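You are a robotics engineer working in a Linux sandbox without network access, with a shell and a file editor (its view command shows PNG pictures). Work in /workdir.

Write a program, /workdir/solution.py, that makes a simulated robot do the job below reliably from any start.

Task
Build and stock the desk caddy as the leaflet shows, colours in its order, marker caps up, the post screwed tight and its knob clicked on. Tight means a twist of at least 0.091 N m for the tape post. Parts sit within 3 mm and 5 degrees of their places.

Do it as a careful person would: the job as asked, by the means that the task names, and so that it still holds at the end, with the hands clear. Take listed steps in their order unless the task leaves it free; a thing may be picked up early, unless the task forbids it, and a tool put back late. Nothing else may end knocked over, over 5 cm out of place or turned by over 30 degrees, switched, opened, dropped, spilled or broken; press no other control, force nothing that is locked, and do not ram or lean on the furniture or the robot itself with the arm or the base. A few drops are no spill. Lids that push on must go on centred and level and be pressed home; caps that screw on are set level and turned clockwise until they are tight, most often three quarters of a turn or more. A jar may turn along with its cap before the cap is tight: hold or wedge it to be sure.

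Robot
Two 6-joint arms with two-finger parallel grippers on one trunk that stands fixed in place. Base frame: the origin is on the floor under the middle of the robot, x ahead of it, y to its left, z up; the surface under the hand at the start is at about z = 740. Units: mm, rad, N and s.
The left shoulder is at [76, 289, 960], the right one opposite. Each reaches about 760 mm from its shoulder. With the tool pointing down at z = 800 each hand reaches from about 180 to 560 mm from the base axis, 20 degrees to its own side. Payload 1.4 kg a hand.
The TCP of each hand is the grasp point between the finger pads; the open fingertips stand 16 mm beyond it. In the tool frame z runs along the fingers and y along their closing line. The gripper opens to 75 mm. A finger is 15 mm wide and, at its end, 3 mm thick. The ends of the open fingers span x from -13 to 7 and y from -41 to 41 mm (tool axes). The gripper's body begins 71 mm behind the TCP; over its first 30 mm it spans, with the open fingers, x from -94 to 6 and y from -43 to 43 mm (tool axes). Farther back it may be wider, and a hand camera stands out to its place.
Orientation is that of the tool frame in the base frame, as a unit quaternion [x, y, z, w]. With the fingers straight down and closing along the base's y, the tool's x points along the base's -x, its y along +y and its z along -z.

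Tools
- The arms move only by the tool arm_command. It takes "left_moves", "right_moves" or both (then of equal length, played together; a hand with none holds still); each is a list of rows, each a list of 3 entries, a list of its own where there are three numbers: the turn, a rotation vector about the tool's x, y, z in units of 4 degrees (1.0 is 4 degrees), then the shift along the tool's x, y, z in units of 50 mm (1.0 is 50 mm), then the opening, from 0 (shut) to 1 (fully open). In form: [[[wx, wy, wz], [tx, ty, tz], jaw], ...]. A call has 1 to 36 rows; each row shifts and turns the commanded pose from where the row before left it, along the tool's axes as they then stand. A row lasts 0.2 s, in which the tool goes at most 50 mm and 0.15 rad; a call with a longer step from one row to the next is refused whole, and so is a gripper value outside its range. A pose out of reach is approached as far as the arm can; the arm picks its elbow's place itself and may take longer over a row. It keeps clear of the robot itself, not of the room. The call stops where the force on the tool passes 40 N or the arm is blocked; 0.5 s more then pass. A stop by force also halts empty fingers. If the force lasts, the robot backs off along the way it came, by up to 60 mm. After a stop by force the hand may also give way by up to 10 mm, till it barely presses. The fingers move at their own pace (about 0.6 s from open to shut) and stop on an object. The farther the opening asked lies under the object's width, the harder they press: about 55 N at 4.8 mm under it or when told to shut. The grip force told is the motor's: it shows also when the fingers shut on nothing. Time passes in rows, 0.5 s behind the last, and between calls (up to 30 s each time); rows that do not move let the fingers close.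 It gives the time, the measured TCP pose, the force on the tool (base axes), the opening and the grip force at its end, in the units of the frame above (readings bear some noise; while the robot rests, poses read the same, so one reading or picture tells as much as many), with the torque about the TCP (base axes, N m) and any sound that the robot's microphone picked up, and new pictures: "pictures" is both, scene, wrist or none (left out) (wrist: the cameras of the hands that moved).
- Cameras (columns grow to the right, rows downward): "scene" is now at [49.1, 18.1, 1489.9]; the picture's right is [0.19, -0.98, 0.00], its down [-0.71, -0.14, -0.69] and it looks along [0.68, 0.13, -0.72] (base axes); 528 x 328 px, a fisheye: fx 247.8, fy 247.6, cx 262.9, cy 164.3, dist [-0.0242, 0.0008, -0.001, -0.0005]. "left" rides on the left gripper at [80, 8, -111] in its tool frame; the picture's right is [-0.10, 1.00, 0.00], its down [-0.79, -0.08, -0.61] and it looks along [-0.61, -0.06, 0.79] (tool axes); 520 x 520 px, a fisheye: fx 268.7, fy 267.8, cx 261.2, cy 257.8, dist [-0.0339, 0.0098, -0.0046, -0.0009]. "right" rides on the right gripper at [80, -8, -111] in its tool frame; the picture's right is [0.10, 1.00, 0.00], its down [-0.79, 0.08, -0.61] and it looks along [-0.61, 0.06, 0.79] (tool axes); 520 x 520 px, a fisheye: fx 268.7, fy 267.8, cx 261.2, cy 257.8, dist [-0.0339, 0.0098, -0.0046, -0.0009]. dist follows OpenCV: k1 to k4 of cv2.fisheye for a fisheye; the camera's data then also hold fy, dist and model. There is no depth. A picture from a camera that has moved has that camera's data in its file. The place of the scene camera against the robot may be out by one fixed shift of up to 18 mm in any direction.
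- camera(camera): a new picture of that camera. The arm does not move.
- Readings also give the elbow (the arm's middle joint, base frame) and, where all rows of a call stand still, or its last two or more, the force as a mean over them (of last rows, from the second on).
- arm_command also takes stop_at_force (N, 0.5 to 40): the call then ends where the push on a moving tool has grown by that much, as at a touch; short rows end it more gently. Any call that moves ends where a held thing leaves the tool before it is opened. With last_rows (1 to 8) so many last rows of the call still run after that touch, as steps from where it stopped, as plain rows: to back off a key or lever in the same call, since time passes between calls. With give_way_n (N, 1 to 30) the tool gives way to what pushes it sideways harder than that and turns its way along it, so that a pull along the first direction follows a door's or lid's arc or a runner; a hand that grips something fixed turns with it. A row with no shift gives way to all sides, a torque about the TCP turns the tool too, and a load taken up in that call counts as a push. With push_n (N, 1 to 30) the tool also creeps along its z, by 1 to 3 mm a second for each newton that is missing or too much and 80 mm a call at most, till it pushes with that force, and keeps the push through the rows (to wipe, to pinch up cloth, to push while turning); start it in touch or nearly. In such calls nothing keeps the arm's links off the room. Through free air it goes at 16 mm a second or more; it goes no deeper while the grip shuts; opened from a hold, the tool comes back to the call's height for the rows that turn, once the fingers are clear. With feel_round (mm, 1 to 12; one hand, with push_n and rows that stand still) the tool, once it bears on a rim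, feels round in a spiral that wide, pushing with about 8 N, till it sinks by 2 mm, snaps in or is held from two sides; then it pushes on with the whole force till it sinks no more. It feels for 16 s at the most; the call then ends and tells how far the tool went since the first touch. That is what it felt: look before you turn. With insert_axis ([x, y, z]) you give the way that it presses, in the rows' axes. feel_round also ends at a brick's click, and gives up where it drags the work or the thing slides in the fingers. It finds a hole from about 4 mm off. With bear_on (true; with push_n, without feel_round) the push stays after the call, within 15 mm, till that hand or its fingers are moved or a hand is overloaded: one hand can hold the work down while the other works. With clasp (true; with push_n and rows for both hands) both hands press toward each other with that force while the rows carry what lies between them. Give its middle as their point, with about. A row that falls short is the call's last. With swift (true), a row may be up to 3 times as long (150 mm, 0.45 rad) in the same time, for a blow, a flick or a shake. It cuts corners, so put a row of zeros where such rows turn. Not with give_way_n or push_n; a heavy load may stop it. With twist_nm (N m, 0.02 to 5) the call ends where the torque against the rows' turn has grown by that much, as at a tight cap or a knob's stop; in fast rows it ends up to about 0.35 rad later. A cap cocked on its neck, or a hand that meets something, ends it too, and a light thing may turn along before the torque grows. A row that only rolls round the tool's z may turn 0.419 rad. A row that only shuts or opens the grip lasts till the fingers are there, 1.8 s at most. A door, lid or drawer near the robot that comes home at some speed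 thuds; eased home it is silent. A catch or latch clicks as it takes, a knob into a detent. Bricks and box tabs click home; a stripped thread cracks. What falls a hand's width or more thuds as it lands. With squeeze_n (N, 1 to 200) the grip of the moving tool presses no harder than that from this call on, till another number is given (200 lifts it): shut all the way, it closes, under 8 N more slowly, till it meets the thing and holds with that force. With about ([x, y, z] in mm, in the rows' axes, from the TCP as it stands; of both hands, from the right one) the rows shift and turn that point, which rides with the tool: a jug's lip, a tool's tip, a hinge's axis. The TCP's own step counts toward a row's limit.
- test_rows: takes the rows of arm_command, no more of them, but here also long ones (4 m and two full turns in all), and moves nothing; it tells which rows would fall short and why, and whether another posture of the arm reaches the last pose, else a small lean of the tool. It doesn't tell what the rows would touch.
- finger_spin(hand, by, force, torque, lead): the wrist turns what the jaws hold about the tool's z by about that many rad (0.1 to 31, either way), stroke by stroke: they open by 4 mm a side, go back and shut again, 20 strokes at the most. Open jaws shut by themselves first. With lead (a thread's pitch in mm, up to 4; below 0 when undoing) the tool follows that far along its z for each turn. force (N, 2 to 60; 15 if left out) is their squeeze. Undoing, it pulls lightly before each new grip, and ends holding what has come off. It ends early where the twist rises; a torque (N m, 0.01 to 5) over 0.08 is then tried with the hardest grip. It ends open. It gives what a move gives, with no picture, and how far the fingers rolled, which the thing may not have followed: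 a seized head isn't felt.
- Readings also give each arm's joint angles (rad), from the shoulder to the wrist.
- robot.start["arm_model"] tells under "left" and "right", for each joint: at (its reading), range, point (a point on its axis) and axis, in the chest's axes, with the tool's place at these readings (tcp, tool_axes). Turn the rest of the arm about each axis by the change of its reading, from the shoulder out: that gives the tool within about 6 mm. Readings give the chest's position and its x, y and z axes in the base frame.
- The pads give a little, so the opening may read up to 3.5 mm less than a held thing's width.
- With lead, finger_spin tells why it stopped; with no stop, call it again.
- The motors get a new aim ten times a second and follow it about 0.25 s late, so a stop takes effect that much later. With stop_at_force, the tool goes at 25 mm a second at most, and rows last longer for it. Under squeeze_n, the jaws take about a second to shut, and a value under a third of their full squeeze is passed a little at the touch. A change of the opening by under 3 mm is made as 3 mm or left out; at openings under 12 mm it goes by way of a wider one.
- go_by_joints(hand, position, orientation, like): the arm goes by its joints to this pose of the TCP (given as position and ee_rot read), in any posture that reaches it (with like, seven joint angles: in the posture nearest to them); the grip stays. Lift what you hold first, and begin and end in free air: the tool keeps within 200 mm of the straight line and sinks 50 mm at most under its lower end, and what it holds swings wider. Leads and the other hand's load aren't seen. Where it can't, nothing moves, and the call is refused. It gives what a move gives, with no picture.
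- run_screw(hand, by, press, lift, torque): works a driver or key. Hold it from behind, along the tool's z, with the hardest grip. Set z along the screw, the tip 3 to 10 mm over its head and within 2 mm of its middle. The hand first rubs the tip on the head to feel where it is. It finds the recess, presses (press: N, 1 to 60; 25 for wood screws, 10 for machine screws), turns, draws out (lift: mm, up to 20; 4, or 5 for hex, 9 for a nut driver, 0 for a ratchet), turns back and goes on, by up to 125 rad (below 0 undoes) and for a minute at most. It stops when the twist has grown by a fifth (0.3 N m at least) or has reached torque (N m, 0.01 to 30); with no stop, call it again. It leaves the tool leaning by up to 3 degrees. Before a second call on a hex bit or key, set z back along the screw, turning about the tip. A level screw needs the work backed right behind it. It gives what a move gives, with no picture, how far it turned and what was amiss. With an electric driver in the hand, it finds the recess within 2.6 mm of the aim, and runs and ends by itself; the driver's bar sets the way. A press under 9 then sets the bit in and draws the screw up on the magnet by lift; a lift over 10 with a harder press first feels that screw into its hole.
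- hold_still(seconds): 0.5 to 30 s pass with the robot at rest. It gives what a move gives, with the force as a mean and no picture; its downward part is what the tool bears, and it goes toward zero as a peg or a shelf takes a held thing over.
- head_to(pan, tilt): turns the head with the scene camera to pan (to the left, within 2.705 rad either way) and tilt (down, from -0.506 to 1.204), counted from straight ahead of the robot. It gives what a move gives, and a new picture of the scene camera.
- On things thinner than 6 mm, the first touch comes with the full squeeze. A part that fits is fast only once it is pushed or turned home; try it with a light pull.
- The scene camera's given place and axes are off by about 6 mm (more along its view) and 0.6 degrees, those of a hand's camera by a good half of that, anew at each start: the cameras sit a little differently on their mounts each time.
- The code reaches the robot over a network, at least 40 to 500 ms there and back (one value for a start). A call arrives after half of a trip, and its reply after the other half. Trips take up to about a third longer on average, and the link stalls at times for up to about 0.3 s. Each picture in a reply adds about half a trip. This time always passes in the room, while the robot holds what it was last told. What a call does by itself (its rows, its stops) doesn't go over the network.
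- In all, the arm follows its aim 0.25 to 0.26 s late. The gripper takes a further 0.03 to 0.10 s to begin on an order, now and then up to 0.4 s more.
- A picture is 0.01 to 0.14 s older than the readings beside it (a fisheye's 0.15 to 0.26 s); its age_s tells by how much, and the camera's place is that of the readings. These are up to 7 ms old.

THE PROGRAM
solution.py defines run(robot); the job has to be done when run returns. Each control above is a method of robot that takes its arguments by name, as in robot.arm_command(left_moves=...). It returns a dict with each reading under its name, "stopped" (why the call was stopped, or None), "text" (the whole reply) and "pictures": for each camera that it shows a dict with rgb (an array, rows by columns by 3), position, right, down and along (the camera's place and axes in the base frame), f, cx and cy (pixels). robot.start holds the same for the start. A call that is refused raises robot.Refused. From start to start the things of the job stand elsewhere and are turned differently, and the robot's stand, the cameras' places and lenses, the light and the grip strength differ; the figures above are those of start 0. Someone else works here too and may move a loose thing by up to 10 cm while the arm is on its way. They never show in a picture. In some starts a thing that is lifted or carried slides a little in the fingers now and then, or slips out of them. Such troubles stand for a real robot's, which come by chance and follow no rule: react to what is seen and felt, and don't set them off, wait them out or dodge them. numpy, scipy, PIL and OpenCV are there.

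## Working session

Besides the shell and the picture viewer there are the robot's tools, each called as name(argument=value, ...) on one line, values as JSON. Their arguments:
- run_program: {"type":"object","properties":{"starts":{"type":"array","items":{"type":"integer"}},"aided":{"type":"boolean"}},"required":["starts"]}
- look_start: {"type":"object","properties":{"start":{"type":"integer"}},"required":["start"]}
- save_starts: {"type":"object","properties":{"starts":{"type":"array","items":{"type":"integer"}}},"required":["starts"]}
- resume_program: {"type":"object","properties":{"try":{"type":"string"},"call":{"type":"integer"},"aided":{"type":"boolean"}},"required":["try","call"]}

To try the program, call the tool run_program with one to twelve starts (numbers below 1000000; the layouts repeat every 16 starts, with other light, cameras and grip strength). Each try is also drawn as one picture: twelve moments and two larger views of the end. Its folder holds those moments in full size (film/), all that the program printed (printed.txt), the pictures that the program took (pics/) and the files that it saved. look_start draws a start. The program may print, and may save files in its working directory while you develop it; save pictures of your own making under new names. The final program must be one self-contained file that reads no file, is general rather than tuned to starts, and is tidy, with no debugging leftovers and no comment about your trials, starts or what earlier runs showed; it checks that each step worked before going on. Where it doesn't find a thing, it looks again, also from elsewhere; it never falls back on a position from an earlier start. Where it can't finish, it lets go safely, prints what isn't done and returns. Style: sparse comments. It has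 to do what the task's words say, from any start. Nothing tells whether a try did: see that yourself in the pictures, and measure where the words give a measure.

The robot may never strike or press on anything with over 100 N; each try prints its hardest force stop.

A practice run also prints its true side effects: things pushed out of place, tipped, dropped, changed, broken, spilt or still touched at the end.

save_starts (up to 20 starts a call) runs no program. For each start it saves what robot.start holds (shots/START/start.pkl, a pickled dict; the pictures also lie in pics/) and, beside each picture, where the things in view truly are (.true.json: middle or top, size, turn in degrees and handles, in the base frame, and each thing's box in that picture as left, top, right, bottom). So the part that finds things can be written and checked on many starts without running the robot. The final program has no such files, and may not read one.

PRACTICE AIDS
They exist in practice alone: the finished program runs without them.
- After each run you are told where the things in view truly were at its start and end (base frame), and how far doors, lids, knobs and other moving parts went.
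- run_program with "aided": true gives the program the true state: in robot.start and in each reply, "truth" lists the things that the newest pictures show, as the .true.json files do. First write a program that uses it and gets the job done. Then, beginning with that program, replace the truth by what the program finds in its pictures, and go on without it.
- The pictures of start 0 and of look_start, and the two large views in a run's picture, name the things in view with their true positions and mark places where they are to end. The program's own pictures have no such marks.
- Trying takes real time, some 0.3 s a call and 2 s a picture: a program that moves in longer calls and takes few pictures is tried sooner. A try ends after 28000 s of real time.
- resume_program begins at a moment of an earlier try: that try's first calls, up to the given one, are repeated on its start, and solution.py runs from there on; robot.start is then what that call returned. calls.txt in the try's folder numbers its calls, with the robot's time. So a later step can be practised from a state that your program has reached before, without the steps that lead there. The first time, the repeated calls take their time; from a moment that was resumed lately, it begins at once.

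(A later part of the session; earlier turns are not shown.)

```bash
cd /workdir/dev/src; cat a_geom.py b_parts.py c_kin.py
```

```text
"""Builds and stocks the desk caddy. Units: mm, rad, N."""
from collections import namedtuple
from functools import cache, cached_property, partial
from itertools import permutations, product

import cv2
import numpy as np
from scipy.linalg import block_diag
from scipy.spatial import ConvexHull, cKDTree
from scipy.spatial.transform import Rotation

# ---------------------------------------------------------------- geometry

X, Y, Z = np.eye(3)
DEG = np.pi / 180


def rot(axis, angle):
    return cv2.Rodrigues(np.asarray(axis, float) * angle)[0]


def rotvec(R):
    return Rotation.from_matrix(R).as_rotvec()


def frame(p=(0, 0, 0), R=None):
    T = np.eye(4)
    T[:3, 3] = p
    if R is not None:
        T[:3, :3] = R
    return T


def flat(x, y, z, yaw=0.0):
    return frame((x, y, z), rot(Z, yaw))


def inverse(T):
    out = np.array(T)
    out[..., :3, :3] = np.swapaxes(T[..., :3, :3], -1, -2)
    out[..., :3, 3:] = -out[..., :3, :3] @ T[..., :3, 3:]
    return out


def apply(T, P):
    """Points moved by one frame, or by each of several."""
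    return np.asarray(P, float) @ np.swapaxes(T[..., :3, :3], -1, -2) + (T[:3, 3] if T.ndim == 2 else T[..., None, :3, 3])


def motion(v):
    """The rigid motion with shift v[:3] and rotation vector v[3:]."""
    return frame(v[:3], rot(v[3:], 1.0))


def twist(T):
    return np.r_[T[:3, 3], rotvec(T[:3, :3])]


def adjoint(T):
    """Turns a small motion in the frame's own axes into one about the origin."""
    R = T[:3, :3]
    return np.block([[R, np.cross(T[:3, 3], R.T).T], [np.zeros((3, 3)), R]])


def shifted(T, d):
    out = np.array(T)
    out[..., :3, 3] += d
    return out


def turned(T, w, about):
    R = rot(w, 1.0)
    return frame(about + R @ (T[:3, 3] - about), R @ T[:3, :3])


def blend(A, B, t):
    w = rotvec(A[:3, :3].T @ B[:3, :3])
    return frame(A[:3, 3] + t * (B[:3, 3] - A[:3, 3]), A[:3, :3] @ rot(w, t))


def yaw_of(T):
    return np.arctan2(T[1, 0], T[0, 0])


def wrap(a, period=2 * np.pi):
    return (a + period / 2) % period - period / 2


def norm(v):
    return np.linalg.norm(v, axis=-1)


def unit(v):
    v = np.asarray(v, float)
    return v / np.maximum(norm(v), 1e-9)[..., None]


def angle_between(a, b):
    return np.arccos(np.clip(unit(a) @ unit(b), -1, 1))


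def corners(lo, hi):
    return np.array(list(product(*zip(lo, hi))), float)


def grid(*axes):
    return np.array(list(product(*axes)), float)


def rectangle(lo, hi):
    return [(lo[0], lo[1]), (hi[0], lo[1]), (hi[0], hi[1]), (lo[0], hi[1])]


def spokes(n):
    a = np.arange(n) * 2 * np.pi / n
    return np.c_[np.cos(a), np.sin(a), 0 * a]


def rod(a, b, radius):
    """Points round the two ends of a cylinder."""
    u = unit(np.cross(np.subtract(b, a), (0.3, 0.5, 0.8)))
    rim = radius * spokes(10)[:, :2] @ [u, unit(np.cross(np.subtract(b, a), u))]
    return np.r_[a + rim, b + rim]


class Solid:
    """A convex body."""

    def __init__(self, points):
        hull = ConvexHull(points)
        self.points = np.asarray(points, float)[hull.vertices]
        self.facets = hull.points[hull.simplices]
        planes = np.unique(hull.equations.round(4), axis=0)
        self.normals, self.offsets = planes[:, :3], planes[:, 3]
        self.centre = (self.points.min(0) + self.points.max(0)) / 2
        self.radius = norm(self.points - self.centre).max()

    def distance(self, P):
        """A lower bound of the distance of points, negative inside."""
        return (P @ self.normals.T + self.offsets).max(-1)

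    def hides(self, eye, P, grow):
        a = self.normals @ eye + self.offsets - grow
        d = (P - eye) @ self.normals.T
        t = -a / np.where(np.abs(d) < 1e-9, 1e-9, d)
        enter = np.where(d < 0, t, 0).max(-1)
        leave = np.where(d >= 0, t, 1).min(-1)
        return enter < np.minimum(leave, 1)

    def skin(self, step):
        """Points all over the surface, about a step apart."""
        P = [self.points]
        for facet in self.facets:
            n = int(norm(facet - np.roll(facet, 1, 0)).max() / step * 2) + 1
            w = np.argwhere(np.add.outer(range(n + 1), range(n + 1)) <= n) / n
            P.append(facet[0] + w @ (facet[1:] - facet[0]))
        P = np.concatenate(P)
        first = np.unique(np.round(P / step), axis=0, return_index=True)[1]
        return P[np.union1d(first, np.arange(len(self.points)))]

    @cached_property
    def coat(self):
        return self.skin(9.0)


class Shape:
    """A part as its sharp edges, its curved faces, spots of its colour and the convex bodies that fill it."""

    def __init__(self):
        self.edges, self.creases = np.zeros((2, 0, 4, 3))
        self.curved = np.zeros((0, 4))
        self.spots = np.zeros((0, 2, 3))
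        self.solids = []

    def line(self, a, b, n1, n2, step=2.5):
        a, b = np.asarray(a, float), np.asarray(b, float)
        n = max(1, int(norm(b - a) / step))
        rows = np.tile(np.array([a, unit(b - a), n1, n2], float), (n, 1, 1))
        rows[:, 0] += np.outer((np.arange(n) + 0.5) / n, b - a)
        self.edges = np.concatenate([self.edges, rows])
        return self

    def prism(self, outline, lo, hi, axes=(X, Y, Z), hole=False):
        """Edges of a counter-clockwise outline in the first two axes, drawn out along the third."""
        u, v, w = axes
        P = np.array([a * u + b * v for a, b in outline])
        out = [np.cross(unit(b - a), np.cross(u, v)) for a, b in zip(P, np.roll(P, -1, 0))]
        for i, (a, b) in enumerate(zip(P, np.roll(P, -1, 0))):
            self.line(a + hi * w, b + hi * w, w, -out[i] if hole else out[i])
            if not hole:
                self.line(a + lo * w, b + lo * w, -w, out[i])
                if out[i] @ out[i - 1] < 0.8:
                    self.line(a + lo * w, a + hi * w, out[i], out[i - 1])
        return self

    def fill(self, points):
        self.solids.append(Solid(points))
        return self

    def box(self, lo, hi):
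        return self.prism(rectangle(lo, hi), lo[2], hi[2]).fill(corners(lo, hi))

    def circle(self, radius, z, up, x=0.0, hole=False):
        out = spokes(max(12, int(3 * radius)))
        rows = np.stack([radius * out + (x, 0, z), np.cross(Z, out), 0 * out + up * Z, -out if hole else out], 1)
        self.edges = np.concatenate([self.edges, rows])
        return self

    def lathe(self, profile, x=0.0):
        """A convex round body from its rising profile of radius and height."""
        profile = np.array(profile, float)
        slopes = np.divide(*np.diff(profile, axis=0).T)
        for a, b, slope in zip(profile, profile[1:], slopes):
            n = max(1, int(norm(b - a) / 2.2))
            self.curved = np.r_[self.curved, [(x, *(a + t * (b - a)), slope) for t in (np.arange(n) + 0.5) / n]]
        for (r, z), below, above in zip(profile[1:], slopes, slopes[1:]):
            out = spokes(int(3 * r))
            self.creases = np.r_[self.creases, np.stack([r * out + (x, 0, z), np.cross(Z, out), out - below * Z, out - above * Z], 1)]
        return self.fill(np.concatenate([r * spokes(16) + (x, 0, z) for r, z in profile]))

    def cylinder(self, radius, lo, hi):
        return self.lathe([(radius, lo), (radius, hi)]).circle(radius, lo, -1).circle(radius, hi, 1)

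    def paint(self, P, normals):
        self.spots = np.concatenate([self.spots, np.stack([P, 0 * P + normals], 1)])
        return self

    def silhouette(self, eye):
        """Points and directions where the round faces turn away from an eye."""
        facing = np.einsum("nkj,nj->nk", self.creases[:, 2:], eye - self.creases[:, 0])
        x, r, z, slope = self.curved.T
        cosine = (r + slope * (eye[2] - z)) / np.hypot(eye[0] - x, eye[1])
        rows = [self.creases[facing.prod(1) < 0, :2]]
        for side in (-1, 1):
            angle = np.arctan2(eye[1], eye[0] - x) + side * np.arccos(np.clip(cosine, -1, 1))
            out = np.c_[np.cos(angle), np.sin(angle), 0 * x]
            rows.append(np.stack([r[:, None] * out + np.c_[x, 0 * x, z], unit(slope[:, None] * out + Z)], 1)[np.abs(cosine) < 1])
        return np.concatenate(rows)

    def contour(self, eye):
        """Points and directions of the outlines that face an eye."""
        facing = np.einsum("nkj,nj->nk", self.edges[:, 2:], unit(eye - self.edges[:, 0]))
        return np.r_[self.edges[facing.max(1) > 0.03, :2], self.silhouette(eye)].swapaxes(0, 1)

    def upper_edges(self, up):
        """Short stretches of the outlines that show from all sides above."""
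        sharp = self.edges[(self.edges[:, 2:] @ up).max(1) > 0.6, :2]
        return np.cumsum(sharp if len(sharp) > 20 or len(self.curved) < 6 else np.r_[sharp, self.silhouette(1e4 * up + X)], 1)

    def facing_spots(self, eye):
        return self.spots[(unit(eye - self.spots[:, 0]) * self.spots[:, 1]).sum(1) > 0.25, 0]

    @cached_property
    def points(self):
        return np.concatenate([solid.points for solid in self.solids])

    @cached_property
    def skin(self):
        return np.concatenate([solid.skin(6.0) for solid in self.solids])

    @cached_property
    def centre(self):
        return (self.points.min(0) + self.points.max(0)) / 2

    @cached_property
    def radius(self):
        return norm(self.points - self.centre).max()

    @cached_property
    def step(self):
        return np.clip(self.radius / 16, 3.5, 10)
# ---------------------------------------------------------------- parts

TABLE = 740.0
BASE_TOP, GROOVE_FLOOR, GROOVE_X, GROOVE_Y, STUD_X = 13.5, 7.5, -37.3, 25.0, 106.5
WALL_TOP, SLOTS = 56.8, (-81.7, -52.6, -23.6, 81.7)
HOLES = (-32.0, 0.0, 32.0)
RACK_FLOOR, LONG_RACK, CROSS_RACK, MARKER_RACK = 4.0, (-21, 21), (-57, -19, 19, 57), (-46, 0, 46)
POST_RADIUS, POST_LENGTH, KNOB_RADIUS = 13.2, 67.0, 18.7
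ROLL_HEIGHT = 15.0
LEAFLET_SIZE, LEAFLET_LEAN = (427.0, 304.0), 29.5 * DEG
ROLL_COLOURS = ("purple", "orange", "black", "white")
MEMO_COLOURS = ("yellow", "pink")
MARKER_COLOURS = ("red", "blue", "green")
UPRIGHT = (X, Z, -Y)
FULL_OPENING = 75.0
CAMERA_SOLIDS = [Solid(corners((70, -22, -134), (104, 22, -99))), Solid(rod((-15, 0, -116), (85, 0, -116), 12))]


def base_shape():
    shape = Shape().box((-141, -48, 0), (141, 48, BASE_TOP))
    for y in (-GROOVE_Y, GROOVE_Y):
        shape.prism(rectangle((GROOVE_X - 94.1, y - 3.1), (GROOVE_X + 94.1, y + 3.1)), 0, BASE_TOP, hole=True)
    shape.lathe([(3, BASE_TOP), (3, 23), (0.8, 26)], STUD_X)
    return shape.paint(grid(np.linspace(-132, 132, 12), (-40, -10, 10, 40), [BASE_TOP]), Z)


def long_wall_shape():
    outline, top = [(-93.5, 0), (93.5, 0), (93.5, WALL_TOP)], WALL_TOP
    for x in SLOTS[::-1]:
        outline += [(x + 4.5, top), (x + 3, top - 1.5), (x + 3, 31.6), (x - 3, 31.6), (x - 3, top - 1.5), (x - 4.5, top)]
    shape = Shape().prism(outline + [(-93.5, top)], -2.5, 2.5, UPRIGHT).fill(corners((-93.5, -2.5, 0), (93.5, 2.5, 31.6)))
    for a, b in zip((-96.5,) + SLOTS, SLOTS + (96.5,)):
        shape.fill(corners((a + 3, -2.5, 30), (b - 3, 2.5, top)))
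    for side in (-1, 1):
        shape.paint(grid((-88, -67, -38, -8, 15, 40, 67, 88), [2.5 * side], (22, 45)), side * Y)
    return shape.paint(grid((-67, -38, -8, 15, 40, 67), [0], [top]), Z)


def cross_wall_shape():
    arch = [(39 * np.cos(a), 51.4 + 14.4 * np.sin(a)) for a in np.linspace(0, np.pi, 19)]
    outline = [(-39, 0)]
    for x in (-GROOVE_Y, GROOVE_Y):
        outline += [(x - 3.05, 0), (x - 3.05, 26), (x + 3.05, 26), (x + 3.05, 0)]
    shape = Shape().prism(outline + [(39, 0)] + arch, -2.5, 2.5, UPRIGHT)
    shape.fill([(x, y, z) for x, z in arch[::2] + [(-39, 26), (39, 26)] for y in (-2.5, 2.5)])
    for a, b in ((-39, -28.05), (-21.95, 21.95), (28.05, 39)):
        shape.fill(corners((a, -2.5, 0), (b, 2.5, 28)))
    for side in (-1, 1):
        shape.paint(grid((-30, -10, 10, 30), [2.5 * side], (36, 52)), side * Y)
    return shape.paint(np.array([(x, 0, z) for x, z in arch[5:14:2]]), Z)


def rack_shape(x, y, z, grooves=(), reach=0.0):
    shape = Shape().box((-x, -y, 0), (x, y, z))
    for at in grooves:
        shape.prism(rectangle((-reach, at - 3), (reach, at + 3)), 0, z, hole=True)
    top = np.r_[grid(np.linspace(5 - x, x - 5, 6), (5 - y, y - 5), [z]), grid((5 - x, x - 5), np.linspace(5 - y, y - 5, 5), [z])]
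    return shape.paint(top, Z)


def plate_shape():
    shape = Shape().box((-49.5, -27.7, 6.3), (49.5, 27.7, 16)).fill(corners((-46, -20, 0), (46, 20, 7)))
    for x in HOLES:
        shape.circle(7.2, 16, 1, x, hole=True)
    return shape.paint(np.r_[grid((-43, -21, 0, 21, 43), (-21, 21), [16]), grid((-16, 16), [0], [16])], Z)


def post_shape():
    r, h = POST_RADIUS, POST_LENGTH
    shape = Shape().lathe([(r - 0.8, 0), (r, 1), (r, h - 3), (r - 2.3, h)]).circle(r - 0.8, 0, -1).circle(r - 2.3, h, 1)
    shape.lathe([(3.9, h), (3.9, h + 9), (2.9, h + 10.2)]).circle(2.9, h + 10.2, 1)
    for z in (8, 24, 40, 54):
        shape.paint(r * spokes(10) + z * Z, spokes(10))
    return shape


def knob_shape():
    r = KNOB_RADIUS
    shape = Shape().lathe([(r - 2, 0), (r, 2), (r, 11.5), (15.4, 20)]).circle(r - 2, 0, -1).circle(15.4, 20, 1)
    return shape.paint(9 * spokes(8) + 20 * Z, Z).paint(r * spokes(8) + 8 * Z, spokes(8))


def roll_shape():
    shape = Shape().cylinder(21, 0, ROLL_HEIGHT).circle(14.4, ROLL_HEIGHT, 1, hole=True)
    return shape.paint(18.8 * spokes(16) + ROLL_HEIGHT * Z, Z).paint(21 * spokes(16) + 7.5 * Z, spokes(16))


def memo_shape():
    shape = Shape().box((-10.35, -20.8, 0), (10.35, 20.8, 77.8)).paint(grid((-5, 5), (-15, 0, 15), [77.8]), Z)
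    for side in (-1, 1):
        shape.paint(grid([10.35 * side], (-14, 14), (10, 40, 68)), side * X)
        shape.paint(grid([0], [20.8 * side], (10, 40, 68)), side * Y)
    return shape


def marker_shape():
    shape = Shape().lathe([(5.5, 0), (6.7, 1.5), (6.7, 82)]).lathe([(7, 82), (7, 120), (5.5, 122.5)])
    for z in (60, 92, 102, 112):
        shape.paint(7 * spokes(10) + z * Z, spokes(10))
    return shape


def leaflet_shape():
    (w, h), (across, up, out) = LEAFLET_SIZE, LEAFLET_PLANE[:3, :3].T
    shape = Shape().prism(rectangle((-w / 2, 0), (w / 2, h)), -0.1, 0, (across, up, out))
    shape.fill(apply(LEAFLET_PLANE, corners((-w / 2, 0, -3), (w / 2, h, 0))))
    return shape.paint(apply(LEAFLET_PLANE, grid(np.linspace(5 - w / 2, w / 2 - 5, 9), np.linspace(5, h - 5, 6), [0])), out)


def finger_shape(side):
    """One finger of the shut hand, in the tool's axes."""
    inner, outer = [(5.3, 0, 16), (7, 0, -2), (6.4, 3.4, -53)], [(6.2, 2.7, 16), (6.2, 7.6, -11.4), (6.5, 22.7, -48.6)]
    back = [(-3.2, 0, 16), (-15.4, 0, 3.3), (-37.3, 1.5, -21.2)]
    inner, outer, back = (np.array(P, float) * (1, side, 1) for P in (inner, outer, back))
    shape = Shape()
    for P, normal in ((outer, side * Y), (back, -side * Y), (inner, -side * Y)):
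        for a, b in zip(P, P[1:]):
            shape.line(a, b, normal, normal if P is back else X)
    shape.line(inner[0], outer[0], X, X, 1.0)
    shape.fill(np.r_[inner[:2], outer[:2], back[:2], np.array([(-3.2, 2.7, 16), (7, 0, -11), (-28, 0, -11), (-28, 6, -11)]) * (1, side, 1)])
    root = [(7, 0, -2), (6.2, 7.6, -11.4), (-28, 0, -11), (-28, 6, -11), (6.5, 4, -60), (6.5, 25, -60), (6.5, 22.7, -48.6), (-70, 4, -60),
            (-62, 25, -60), (-60, 3, -47), (-60, 12, -47)]
    shape.fill(np.array(root) * (1, side, 1))
    return shape.fill(corners((-96, 3 * side, -72), (5, 26 * side, -55)))


def palm_shape():
    shape = Shape().fill(corners((-96, -44, -84), (7, 44, -61))).fill(rod((-44, 0, -80), (-44, 0, -200), 32))
    shape.solids += CAMERA_SOLIDS
    return shape.fill(corners((-96, -18, -104), (-70, 18, -80)))


LEAFLET_PLANE = frame(R=rot(Y, LEAFLET_LEAN) @ np.array([-Y, Z, -X]).T)
SHAPES = {
    "base": base_shape(), "long wall": long_wall_shape(), "cross wall": cross_wall_shape(), "plate": plate_shape(),
    "post": post_shape(), "knob": knob_shape(), "roll": roll_shape(), "memo": memo_shape(), "marker": marker_shape(),
    "long rack": rack_shape(103, 38, 15.3, LONG_RACK, 94), "cross rack": rack_shape(48.2, 74.2, 15, CROSS_RACK, 39.5),
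    "marker rack": rack_shape(69.5, 21.8, 34.3),
    "leaflet": leaflet_shape(), "left finger": finger_shape(-1), "right finger": finger_shape(1), "palm": palm_shape(),
}


def resting(kind, up, period):
    """The pose of a part that rests on the table at the origin with one of its axes up, and the turns to try."""
    shape = SHAPES[kind]
    R = np.eye(3) if up[2] > 0.5 else rot(X, np.pi) if up[2] < -0.5 else rot(np.cross(up, Z), np.pi / 2)
    place = -R @ shape.centre * (1, 1, 0) + (TABLE - (shape.points @ R[2]).min()) * Z
    return frame(place, R), np.arange(0, period + 1e-6, (6 if shape.radius > 80 else 12) * DEG)


USUAL_RESTS = {
    "leaflet": [(frame((0, 0, TABLE)), np.arange(-30, 31, 5) * DEG)], "base": [resting("base", Z, 2 * np.pi)],
    "post": [resting("post", X, 2 * np.pi), resting("post", Z, 0)], "knob": [resting("knob", Z, 0)], "roll": [resting("roll", Z, 0)],
    **{kind: [resting(kind, Z, np.pi)] for kind in ("long rack", "cross rack", "marker rack", "plate", "memo")},
}
OTHER_RESTS = {
    "long wall": [resting("long wall", up, 2 * np.pi) for up in (Y, -Y)], "cross wall": [resting("cross wall", Y, 2 * np.pi)],
    "plate": [resting("plate", -Z, np.pi), resting("plate", Y, 2 * np.pi)], "marker": [resting("marker", X, 2 * np.pi)],
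    "knob": [resting("knob", X, 2 * np.pi)], "roll": [resting("roll", X, np.pi)], "memo": [resting("memo", up, np.pi) for up in (X, Y)],
}
# ---------------------------------------------------------------- arm geometry

DOWN = np.diag([-1.0, 1.0, -1.0])
JOINT_LOW = np.array([-2.583, -1.536, 0.035, -1.536, 0.035, -2.059])
JOINT_HIGH = np.array([3.019, 2.059, 3.054, 1.536, 3.107, 2.059])
UPPER_ARM, FOREARM, WRIST_LINK, HAND = 264.0, np.array([-60.0, 0, 245]), 74.0, np.array([44.0, 0, 166.3])
FULL_STRETCH = UPPER_ARM + norm(FOREARM)


def spin(axis, angles):
    """Rotations about a base axis (0, 1 or 2), for any number of angles."""
    R = np.zeros(np.shape(angles) + (3, 3))
    i, j = (axis + 1) % 3, (axis + 2) % 3
    R[..., axis, axis] = 1
    R[..., i, i] = R[..., j, j] = np.cos(angles)
    R[..., j, i] = np.sin(angles)
    R[..., i, j] = -R[..., j, i]
    return R


def shoulder(side):
    return np.array([60.0, 300.0 * side, 960.0])


def linkage(side, q):
    """The tool's pose, and a point and the direction of each joint's axis; side is 1 on the left, -1 on the right."""
    R1 = spin(2, -side * q[..., 0])
    R2 = R1 @ spin(1, q[..., 1])
    R3 = R2 @ spin(1, q[..., 2])
    R4 = R3 @ spin(1, q[..., 3])
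    R5 = R4 @ spin(0, -side * q[..., 4])
    R = R5 @ spin(1, q[..., 5]) @ spin(0, side * np.pi / 2)
    steps = [0 * R1[..., 0] + shoulder(side), 20 * R1[..., 0], UPPER_ARM * R2[..., 2], R3 @ FOREARM, WRIST_LINK * R4[..., 2]]
    points = np.cumsum(np.stack(steps + [0 * steps[0]], -2), -2)
    axes = np.stack([-side * R1[..., 2], R1[..., 1], R1[..., 1], R1[..., 1], -side * R4[..., 0], R5[..., 1]], -2)
    T = np.zeros(R.shape[:-2] + (4, 4))
    T[..., :3, :3], T[..., :3, 3], T[..., 3, 3] = R, points[..., 5, :] + R @ HAND, 1
    return T, points, axes


def joints_for(side, T):
    """The joint angles for a pose of the tool, and how much farther the arm could stretch."""
    R = T[..., :3, :3]
    x, y, z = np.moveaxis(T[..., :3, 3] - R @ HAND - shoulder(side), -1, 0)
    heading = np.arctan2(y, x)
    M = spin(2, -heading) @ R
    pitch = np.arctan2(M[..., 0, 2], M[..., 2, 2]) % (2 * np.pi)
    q5 = np.arccos(np.clip(-side * M[..., 1, 2], -1, 1))
    N = spin(0, side * q5) @ spin(1, -pitch) @ M @ spin(0, -side * np.pi / 2)
    out, up = np.hypot(x, y) - 20 - WRIST_LINK * np.sin(pitch), z - WRIST_LINK * np.cos(pitch)
    span, fore = np.hypot(out, up), norm(FOREARM)
    bend = np.arccos(np.clip((span ** 2 - UPPER_ARM ** 2 - fore ** 2) / (2 * UPPER_ARM * fore), -1, 1))
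    q2 = np.arctan2(out, up) - np.arctan2(fore * np.sin(bend), UPPER_ARM + fore * np.cos(bend))
    q3 = bend + np.arctan2(-FOREARM[0], FOREARM[2])
    q = np.stack([-side * heading, q2, q3, pitch - q2 - q3, q5, np.arctan2(N[..., 0, 2], N[..., 0, 0])], -1)
    return q, FULL_STRETCH - span


def joint_loads(side, q):
    """Rough torques of the arm's own weight, in N m."""
    T, P, axes = linkage(side, q)
    centres = [(P[..., 1, :] + P[..., 2, :]) / 2, (P[..., 2, :] + P[..., 3, :]) / 2, (P[..., 3, :] + P[..., 4, :]) / 2,
               P[..., 4, :], P[..., 4, :] + T[..., :3, :3] @ (5, 0, 70)]
    levers = axes[..., 1:2] * X - axes[..., :1] * Y
    return sum(0.00981 * mass * ((centre[..., None, :] - P) * levers).sum(-1) * (np.arange(6) < i + 2)
               for i, (centre, mass) in enumerate(zip(centres, (1.3, 1.0, 0.45, 0.4, 0.7))))
```

```bash
cd /workdir/dev/src; cat d_picture.py e_world.py
```

```text
# ---------------------------------------------------------------- pictures

# Each colour from its palest to its deepest tint, as log(red / green) and log(blue / green), and its log brightness.
COLOURS = {
    "table": ((0.12, -0.10), (0.30, -0.32), (4.2, 5.1)), "wood": ((0.04, -0.22), (0.22, -0.44), (5.1, 5.6)),
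    "grey": ((-0.05, 0.04), (0.02, -0.04), (4.4, 5.5)), "cream": ((0.0, 0.0), (0.06, -0.12), (4.5, 5.6)),
    "white": ((-0.03, 0.02), (0.04, -0.07), (5.15, 5.6)), "black": ((0.0, 0.0), (0.12, -0.12), (2.0, 4.2)),
    "teal": ((-0.16, -0.04), (-0.55, -0.12), (3.8, 5.6)), "blue": ((-0.18, 0.14), (-0.6, 0.5), (3.8, 5.5)),
    "green": ((-0.18, -0.38), (-0.45, -0.9), (3.8, 5.5)), "red": ((0.55, -0.1), (1.25, -0.1), (4.0, 5.5)),
    "purple": ((0.1, 0.14), (0.33, 0.5), (4.0, 5.6)), "orange": ((0.17, -0.38), (0.7, -1.15), (4.3, 5.6)),
    "yellow": ((0.02, -0.5), (0.25, -1.5), (4.2, 5.6)), "pink": ((0.2, 0.12), (0.6, 0.03), (4.3, 5.6)),
}


@cache
def colour_chances(colour):
    """How likely each entry of a table of all pixel values is to show a colour, or one of several."""
    if isinstance(colour, tuple):
        return np.max([colour_chances(c) for c in colour], 0)
    levels = np.log(((np.arange(40) + 0.5) / 2.5) ** 2 + 8)
    r, g, b = (a.ravel() for a in np.meshgrid(levels, levels, levels, indexing="ij"))
    tint, light = np.c_[r - g, b - g], np.max([r, g, b], 0)

    def chance(pale, deep, lights):
        way = np.subtract(deep, pale)
        nearest = pale + np.clip((tint - pale) @ way / (way @ way), 0, 1)[:, None] * way
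        off = norm(tint - nearest) / (0.04 + 0.07 * norm(nearest))
        return np.exp(-0.5 * (off ** 2 + ((light - np.clip(light, *lights)) / 0.16) ** 2))
    own = chance(*COLOURS[colour])
    return (own / (own + 0.05 + chance(*COLOURS["table"]))).astype(np.float32)


class Picture:
    """One fisheye picture; its camera is a body whose pose is being estimated."""

    def __init__(self, data, camera):
        self.camera, self.rgb = camera, np.asarray(data["rgb"])
        self.focus = np.array([data["f"], data.get("fy", data["f"])])
        self.middle = np.array([data["cx"], data["cy"]])
        self.distortion = np.array(data.get("dist", np.zeros(4)), float)
        self.smooth = cv2.GaussianBlur(self.rgb.astype(np.float32), (0, 0), 0.6)
        self.size, self.arms = np.array(self.rgb.shape[1::-1]), []
        self.aim()

    def aim(self, pose=None):
        self.pose = self.camera.pose() if pose is None else pose
        self.eye = self.pose[:3, 3]

    def stretch(self, angle):
        t = np.minimum(angle * angle, 1.7)
        k = self.distortion
        return 1 + t * (k[0] + t * (k[1] + t * (k[2] + t * k[3])))

    def project(self, P):
        Q = (P - self.eye) @ self.pose[:3, :3]
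        r = np.maximum(np.hypot(Q[..., 0], Q[..., 1]), 1e-9)
        angle = np.arctan2(r, Q[..., 2])
        return Q[..., :2] * (angle * self.stretch(angle) / r)[..., None] * self.focus + self.middle

    def rays(self, uv):
        m = (uv - self.middle) / self.focus
        angle = norm(m)
        for _ in range(6):
            angle = norm(m) / self.stretch(angle)
        return np.concatenate([unit(m) * np.sin(angle)[..., None], np.cos(angle)[..., None]], -1) @ self.pose[:3, :3].T

    def flow(self, P):
        """Pixels of points, and how they shift with a small motion of the points about the origin."""
        uv = self.project(P)
        G = np.stack([self.project(P + 0.01 * e) - uv for e in (X, Y, Z)], -1) / 0.01
        return uv, np.concatenate([G, np.cross(P[:, None], G)], -1)

    def covers(self, uv):
        return np.all((uv > 4) & (uv < self.size - 5), -1) & (norm(uv - self.middle) < 262)

    def index(self, uv):
        u, v = np.moveaxis(np.clip(uv + 0.5, 0, self.size - 1).astype(np.int32), -1, 0)
        return v, u

    @cached_property
    def ridges(self):
        """For eight directions, how well each pixel looks like an edge across that direction."""
        image = cv2.GaussianBlur(np.log(self.smooth + 20), (0, 0), 0.9)
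        gx, gy = cv2.Sobel(image, -1, 1, 0, scale=1 / 8), cv2.Sobel(image, -1, 0, 1, scale=1 / 8)
        xx, xy, yy = (cv2.transform(a * b, np.ones((1, 3))) for a, b in ((gx, gx), (gx, gy), (gy, gy)))
        strength = [np.minimum(np.sqrt(np.abs(c * c * xx + 2 * c * s * xy + s * s * yy)) / 0.14, 1)
                    for c, s, _ in spokes(16)[:8].astype(np.float32)]
        return np.array([cv2.GaussianBlur(strength[i] - strength[i - 4], (0, 0), 0.9) for i in range(8)])

    @cached_property
    def palette(self):
        """Each pixel's place in the table of all pixel values."""
        r, g, b = np.moveaxis(np.minimum(np.sqrt(self.smooth) * 2.5, 39).astype(np.int32), -1, 0)
        return (r * 40 + g) * 40 + b

    def likeness(self, colour, uv):
        return colour_chances(colour)[self.palette[self.index(uv)]]

    def colour_at(self, uv):
        return self.smooth[self.index(uv)]

    def ridge_at(self, uv, normals):
        sector = np.round(np.arctan2(normals[..., 1], normals[..., 0]) * 8 / np.pi).astype(int) % 8
        return self.ridges[(sector,) + self.index(uv)]

    def edges_near(self, uv, normals, reach):
        """For each point the offset of the best edge along its normal, and a weight."""
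        steps = np.arange(-np.ceil(reach.max()) - 1, np.ceil(reach.max()) + 1.01, 0.5)
        across = 0
        for aside in (-1, 0, 1):
            at = (uv[:, None] + steps[:, None] * normals[:, None] + aside * (normals[:, None, ::-1] * (1, -1))).astype(np.float32)
            across = across + cv2.remap(self.smooth, at[..., 0], at[..., 1], cv2.INTER_LINEAR, borderMode=cv2.BORDER_REPLICATE) / 3
        slope = norm(across[:, 2:] - across[:, :-2])
        contrast = slope[:, 1:-1] / (across[:, 2:-2].mean(-1) + 25)
        peak = (slope[:, 1:-1] >= slope[:, :-2]) & (slope[:, 1:-1] > slope[:, 2:]) & (np.abs(steps[2:-2]) <= reach[:, None])
        merit = peak * np.minimum(contrast, 0.25) * np.exp(-0.5 * (steps[2:-2] / (0.6 * reach[:, None])) ** 2)
        i, j = np.arange(len(uv)), merit.argmax(1)
        a, b, c = slope[i, j], slope[i, j + 1], slope[i, j + 2]
        weight = np.clip((contrast[i, j] - 0.03) / 0.1, 0, 1) * peak[i, j]
        return (steps[j + 2] + 0.25 * (a - c) / np.minimum(a - 2 * b + c, -1e-6)) * (weight > 0), weight
# ---------------------------------------------------------------- the estimate of all poses


def loose(xy, z, tilt, yaw):
    """The spread of a pose, in mm and degrees."""
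    return np.array([xy, xy, z, tilt * DEG, tilt * DEG, yaw * DEG])


Match = namedtuple("Match", "edges colour share count fits")


class Body:
    """Something with a pose relative to its parent (the room, if there is none)."""

    def __init__(self, world, kind, colour=None, parent=None, local=None, spread=None):
        self.world, self.kind, self.colour = world, kind, colour
        self.parent, self.local = parent, np.eye(4) if local is None else local
        self.at = None if spread is None else world.enrol(self, spread)
        self.known, self.misses, self.match, self.site = local is not None, 0, None, None

    def __str__(self):
        return f"{self.colour} {self.kind}" if self.kind in ("roll", "memo", "marker") else self.kind

    @property
    def shape(self):
        return SHAPES[self.kind]

    def pose(self):
        return self.local if self.parent is None else self.parent.pose() @ self.local

    def centre(self):
        return apply(self.pose(), self.shape.centre)

    def jacobian(self):
        """How the body moves about the origin with each figure of the estimate."""
        J = np.zeros((6, len(self.world.covariance))) if self.parent is None else self.parent.jacobian()
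        if self.at is not None:
            J[:, self.at] += adjoint(frame(self.pose()[:3, 3], None if self.parent is None else self.parent.pose()[:3, :3]))
        return J

    def nudge(self, d):
        self.local = frame(self.local[:3, 3] + d[:3], rot(d[3:], 1.0) @ self.local[:3, :3])

    def put(self, parent, local, spread):
        self.parent, self.local, self.known, self.misses = parent, local, True, 0
        self.world.forget(self.at, 0.0, spread)

    def loosen(self, spread):
        self.world.forget(self.at, 1.0, spread)

    def root(self):
        return self.parent.root() if isinstance(self.parent, Body) else self

    def family(self):
        return [self] + [b for child in self.world.things if child.parent is self for b in child.family()]


class Outline:
    """The edges and colour spots of a body that one picture should show."""

    def __init__(self, body, picture, pose=None):
        self.body, pose = body, body.pose() if pose is None else pose
        eye = apply(inverse(pose), picture.eye)
        points, directions = body.shape.contour(eye)
        stride = max(1, int(norm(eye - body.shape.centre) / 300))
        self.points, self.directions, self.spots = points[::stride], directions[::stride], body.shape.facing_spots(eye)

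    def measure(self, picture, pose=None):
        pose = self.body.pose() if pose is None else pose
        W = apply(pose, self.points)
        self.uv, self.flow = picture.flow(W)
        along = picture.project(W + 0.5 * self.directions @ pose[:3, :3].T) - self.uv
        self.normals = unit(along)[:, ::-1] * (-1, 1)
        self.length = np.minimum(2.5 * norm(along), 1)
        self.rows = np.einsum("ni,nij->nj", self.normals, self.flow)
        self.spot_uv, self.spot_flow = picture.flow(apply(pose, self.spots))
        return self

    def judge(self, picture):
        self.measure(picture)
        offsets, weights = picture.edges_near(self.uv, self.normals, np.full(len(self.uv), 2.0))
        edges = np.average((np.abs(offsets) < 0.9) & (weights > 0.25), weights=self.length + 1e-6)
        colour = picture.likeness(self.body.colour, self.spot_uv).mean() if len(self.spots) >= 3 else 0.5
        return Match(edges, colour, self.share, len(self.points), edges + 0.25 * colour > 0.48)


def climb(picture, outlines, covariance, rng):
    """The small motion, within a spread, that lays outlines best on the picture; and how well edges and colours agree."""
    values, vectors = np.linalg.eigh(covariance)
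    root = vectors * np.sqrt(np.maximum(values, 0))
    uv, flow, normals = (np.concatenate([getattr(o, name) for o in outlines]) for name in ("uv", "flow", "normals"))
    some = rng.permutation(len(uv))[:260]
    uv, flow, normals = uv[some], flow[some] @ root, normals[some]
    spots = [(o.body.colour, o.spot_uv, o.spot_flow @ root) for o in outlines if len(o.spots)]
    count = sum(len(s[1]) for s in spots) + 1e-9

    def evidence(z):
        edges = picture.ridge_at(uv + (z @ flow.reshape(-1, 6).T).reshape(len(z), -1, 2), normals)
        colour = sum(picture.likeness(c, p + (z @ f.reshape(-1, 6).T).reshape(len(z), -1, 2)).sum(1) for c, p, f in spots)
        return edges.mean(1), np.zeros(len(z)) + colour / count

    def merit(z):
        return np.dot((1, 0.4), evidence(z)) - 0.003 * (z * z).sum(1)

    gains, axes = np.linalg.eigh(np.einsum("nij,nik->jk", flow, flow) / len(flow))
    pixels = np.sqrt(np.maximum(gains, 1e-9))
    z = 1.3 * rng.normal(size=(int(np.clip(30 * np.prod(1 + pixels / 2), 100, 6000)), 6))
    z[0] = 0
    z = z[np.argsort(-merit(z))[:4 + len(z) // 250]]
    for step in np.geomspace(2.5, 0.35, 14):
        tries = z[:, None] + (rng.normal(size=(len(z), 14, 6)) * np.minimum(step / pixels, 0.5) * 0.7) @ axes.T
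        tries[:, 0] = z
        merits = merit(tries.reshape(-1, 6)).reshape(len(z), -1)
        z = tries[np.arange(len(z)), merits.argmax(1)]
    z = z[merits.max(1).argmax()]
    return (root @ z, *np.ravel(evidence(z[None])))


class World:
    """A Kalman filter over the errors of the arms and cameras and the poses of all things, fed by edges."""

    def __init__(self):
        self.covariance, self.members = np.zeros((0, 0)), []
        self.things, self.arms = [], []
        self.rng = np.random.default_rng(0)

    def enrol(self, member, spread):
        at = slice(len(self.covariance), len(self.covariance) + len(spread))
        self.covariance = block_diag(self.covariance, np.diag(np.square(spread)))
        self.members.append(member)
        return at

    def forget(self, at, kept, spread):
        self.covariance[at] *= np.reshape(kept, (-1, 1))
        self.covariance[:, at] *= kept
        self.covariance[at, at] += np.diag(np.square(spread))

    def shift(self, change):
        for member in self.members:
            member.nudge(change[member.at])

    def add(self, kind, colour, parent=None, local=None, spread=loose(1, 1, 1, 1)):
        self.things.append(Body(self, kind, colour, parent, local, spread))
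        return self.things[-1]

    def present(self):
        return [thing for thing in self.things if thing.known and thing.root().known]

    def blockers(self, picture, without=()):
        """All convex bodies that can hide something: their owner, the body, its pose and a margin."""
        out = [(thing, solid, pose, 0.4) for thing in self.present() if thing not in without
               for pose in [thing.pose()] for solid in thing.shape.solids]
        return out + picture.arms

    def visible(self, picture, W, owners, blockers):
        seen = picture.covers(picture.project(W))
        sight, distance = unit(W - picture.eye), norm(W - picture.eye)
        for owner, solid, pose, grow in blockers:
            to = apply(pose, solid.centre) - picture.eye
            reach = solid.radius + 2 * grow
            cone = np.sqrt(to @ to - reach ** 2) if to @ to > reach ** 2 else -np.inf
            near = np.flatnonzero(seen & (sight @ to > cone) & (distance > norm(to) - reach))
            if len(near):
                back = inverse(pose)
                margin = np.where(owners[near] == id(owner), -0.3, grow)[:, None]
                seen[near] &= ~solid.hides(apply(back, picture.eye), apply(back, W[near]), margin)
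        return seen

    def outlines(self, picture, bodies, blockers=None):
        """What should be seen of some bodies."""
        outlines = [Outline(body, picture) for body in bodies]
        if not outlines:
            return []
        sets = [apply(o.body.pose(), np.r_[o.points, o.spots]) for o in outlines]
        owners = np.concatenate([np.full(len(P), id(o.body)) for P, o in zip(sets, outlines)])
        seen = self.visible(picture, np.concatenate(sets), owners, self.blockers(picture) if blockers is None else blockers)
        for o, keep in zip(outlines, np.split(seen, np.cumsum([len(P) for P in sets]))):
            n = len(o.points)
            o.share = keep[:n].sum() / max(n, 1)
            o.points, o.directions, o.spots = o.points[keep[:n]], o.directions[keep[:n]], o.spots[keep[n:]]
        return [o.measure(picture) for o in outlines if len(o.points) >= 6]

    def relative(self, picture, outlines):
        camera = picture.camera.jacobian()
        return np.concatenate([o.body.jacobian() - camera for o in outlines])

    def blur(self, outlines, reference):
        """How many pixels each outline may be off against a camera or another body."""
        J = reference.jacobian()
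        S = [o.body.jacobian() - J for o in outlines]
        return np.array([np.sqrt(abs(np.mean(((o.rows @ (s @ self.covariance @ s.T)) * o.rows).sum(1)))) for o, s in zip(outlines, S)])

    def rough_fit(self, picture, outlines):
        """Lays outlines on the picture as one rigid group with the first; returns the change of the estimate."""
        S = self.relative(picture, outlines[:1])
        spread = S @ self.covariance @ S.T
        move = climb(picture, outlines, spread, self.rng)[0]
        change = self.covariance @ S.T @ np.linalg.lstsq(spread, move, rcond=1e-14)[0]
        self.shift(change)
        picture.aim()
        return change

    def fine_fit(self, picture, outlines, change, reaches):
        """Fits outlines to their nearest edges; returns the change of the estimate and its new covariance."""
        S = self.relative(picture, outlines)
        cross = self.covariance @ S.T
        about = [adjoint(frame(apply(o.body.pose(), o.points.mean(0)))) * np.r_[[1] * 3, [0.5 / o.body.shape.radius] * 3]
                 * norm(o.body.centre() - picture.eye) / 2000 for o in outlines]
        slack = block_diag(*[a @ a.T for a in about])
        total = S @ cross + slack
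        splits = np.cumsum([len(o.points) for o in outlines])[:-1]
        for reach in reaches:
            uv, normals = np.concatenate([o.measure(picture).uv for o in outlines]), np.concatenate([o.normals for o in outlines])
            found = picture.edges_near(uv, normals, np.full(len(uv), reach))
            offsets, weights = (np.split(a, splits) for a in found)
            step = np.zeros((len(outlines), 6))
            for _ in range(3):
                A, b = [], []
                for o, d, w, s in zip(outlines, offsets, weights, step):
                    w = 3.0 * w * o.length / (1 + ((d - o.rows @ s) / (0.3 * reach)) ** 2) ** 2
                    A.append(o.rows.T @ (o.rows * w[:, None]))
                    b.append(o.rows.T @ (w * d))
                A = block_diag(*A)
                gain = np.linalg.inv(np.eye(len(A)) + A @ total)
                pull = gain @ (np.concatenate(b) + A @ S @ change)
                step = (total @ pull - S @ change).reshape(-1, 6)
            self.shift(cross @ pull - change)
            change = cross @ pull
            picture.aim()
        covariance = self.covariance - cross @ gain @ A @ cross.T
        return change, (covariance + covariance.T) / 2

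    def fit(self, picture, outlines, rough):
        """Takes in what a picture tells of those outlines that it bears out."""
        bodies, change = [o.body for o in outlines], np.zeros(len(self.covariance))
        if rough:
            change = self.rough_fit(picture, outlines)
            outlines = self.outlines(picture, bodies)
        good, reaches = outlines, (3.5, 2.5, 2, 2)
        while good:
            change, covariance = self.fine_fit(picture, good, change, reaches)
            for o in outlines:
                o.body.match = o.judge(picture)
            kept = [o for o in good if o.body.match.fits]
            if len(kept) == len(good):
                self.covariance = covariance
                return
            good, reaches = kept, (2.5, 2)
        self.shift(-change)
        picture.aim()

    def look(self, picture):
        """Updates the estimate from a picture; each thing's match then tells how well it was seen there."""
        fingers = [finger for arm in self.arms if arm.camera is picture.camera and not arm.held and arm.width > 25 for finger in arm.fingers]
        for body in self.things + fingers:
            body.match = None
        picture.arms = [entry for arm in self.arms for entry in arm.blockers(picture)]
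        waiting = self.present() + fingers
        outlines = self.outlines(picture, waiting)
        while outlines:
            blur = self.blur(outlines, picture.camera)
            first = np.argmax([np.sqrt(len(o.points)) / max(b, 1) for o, b in zip(outlines, blur)])
            outlines.insert(0, outlines.pop(first))
            carrier = outlines[0].body.root().parent
            close = self.blur(outlines, outlines[0].body) < (2.5 if blur[first] > 1.2 else 1.2)
            group = [o for o, near in zip(outlines, close) if near and o.body.root().parent is carrier]
            self.fit(picture, group, blur[first] > 1.2)
            waiting = [o.body for o in outlines if o not in group]
            outlines = self.outlines(picture, waiting)
```

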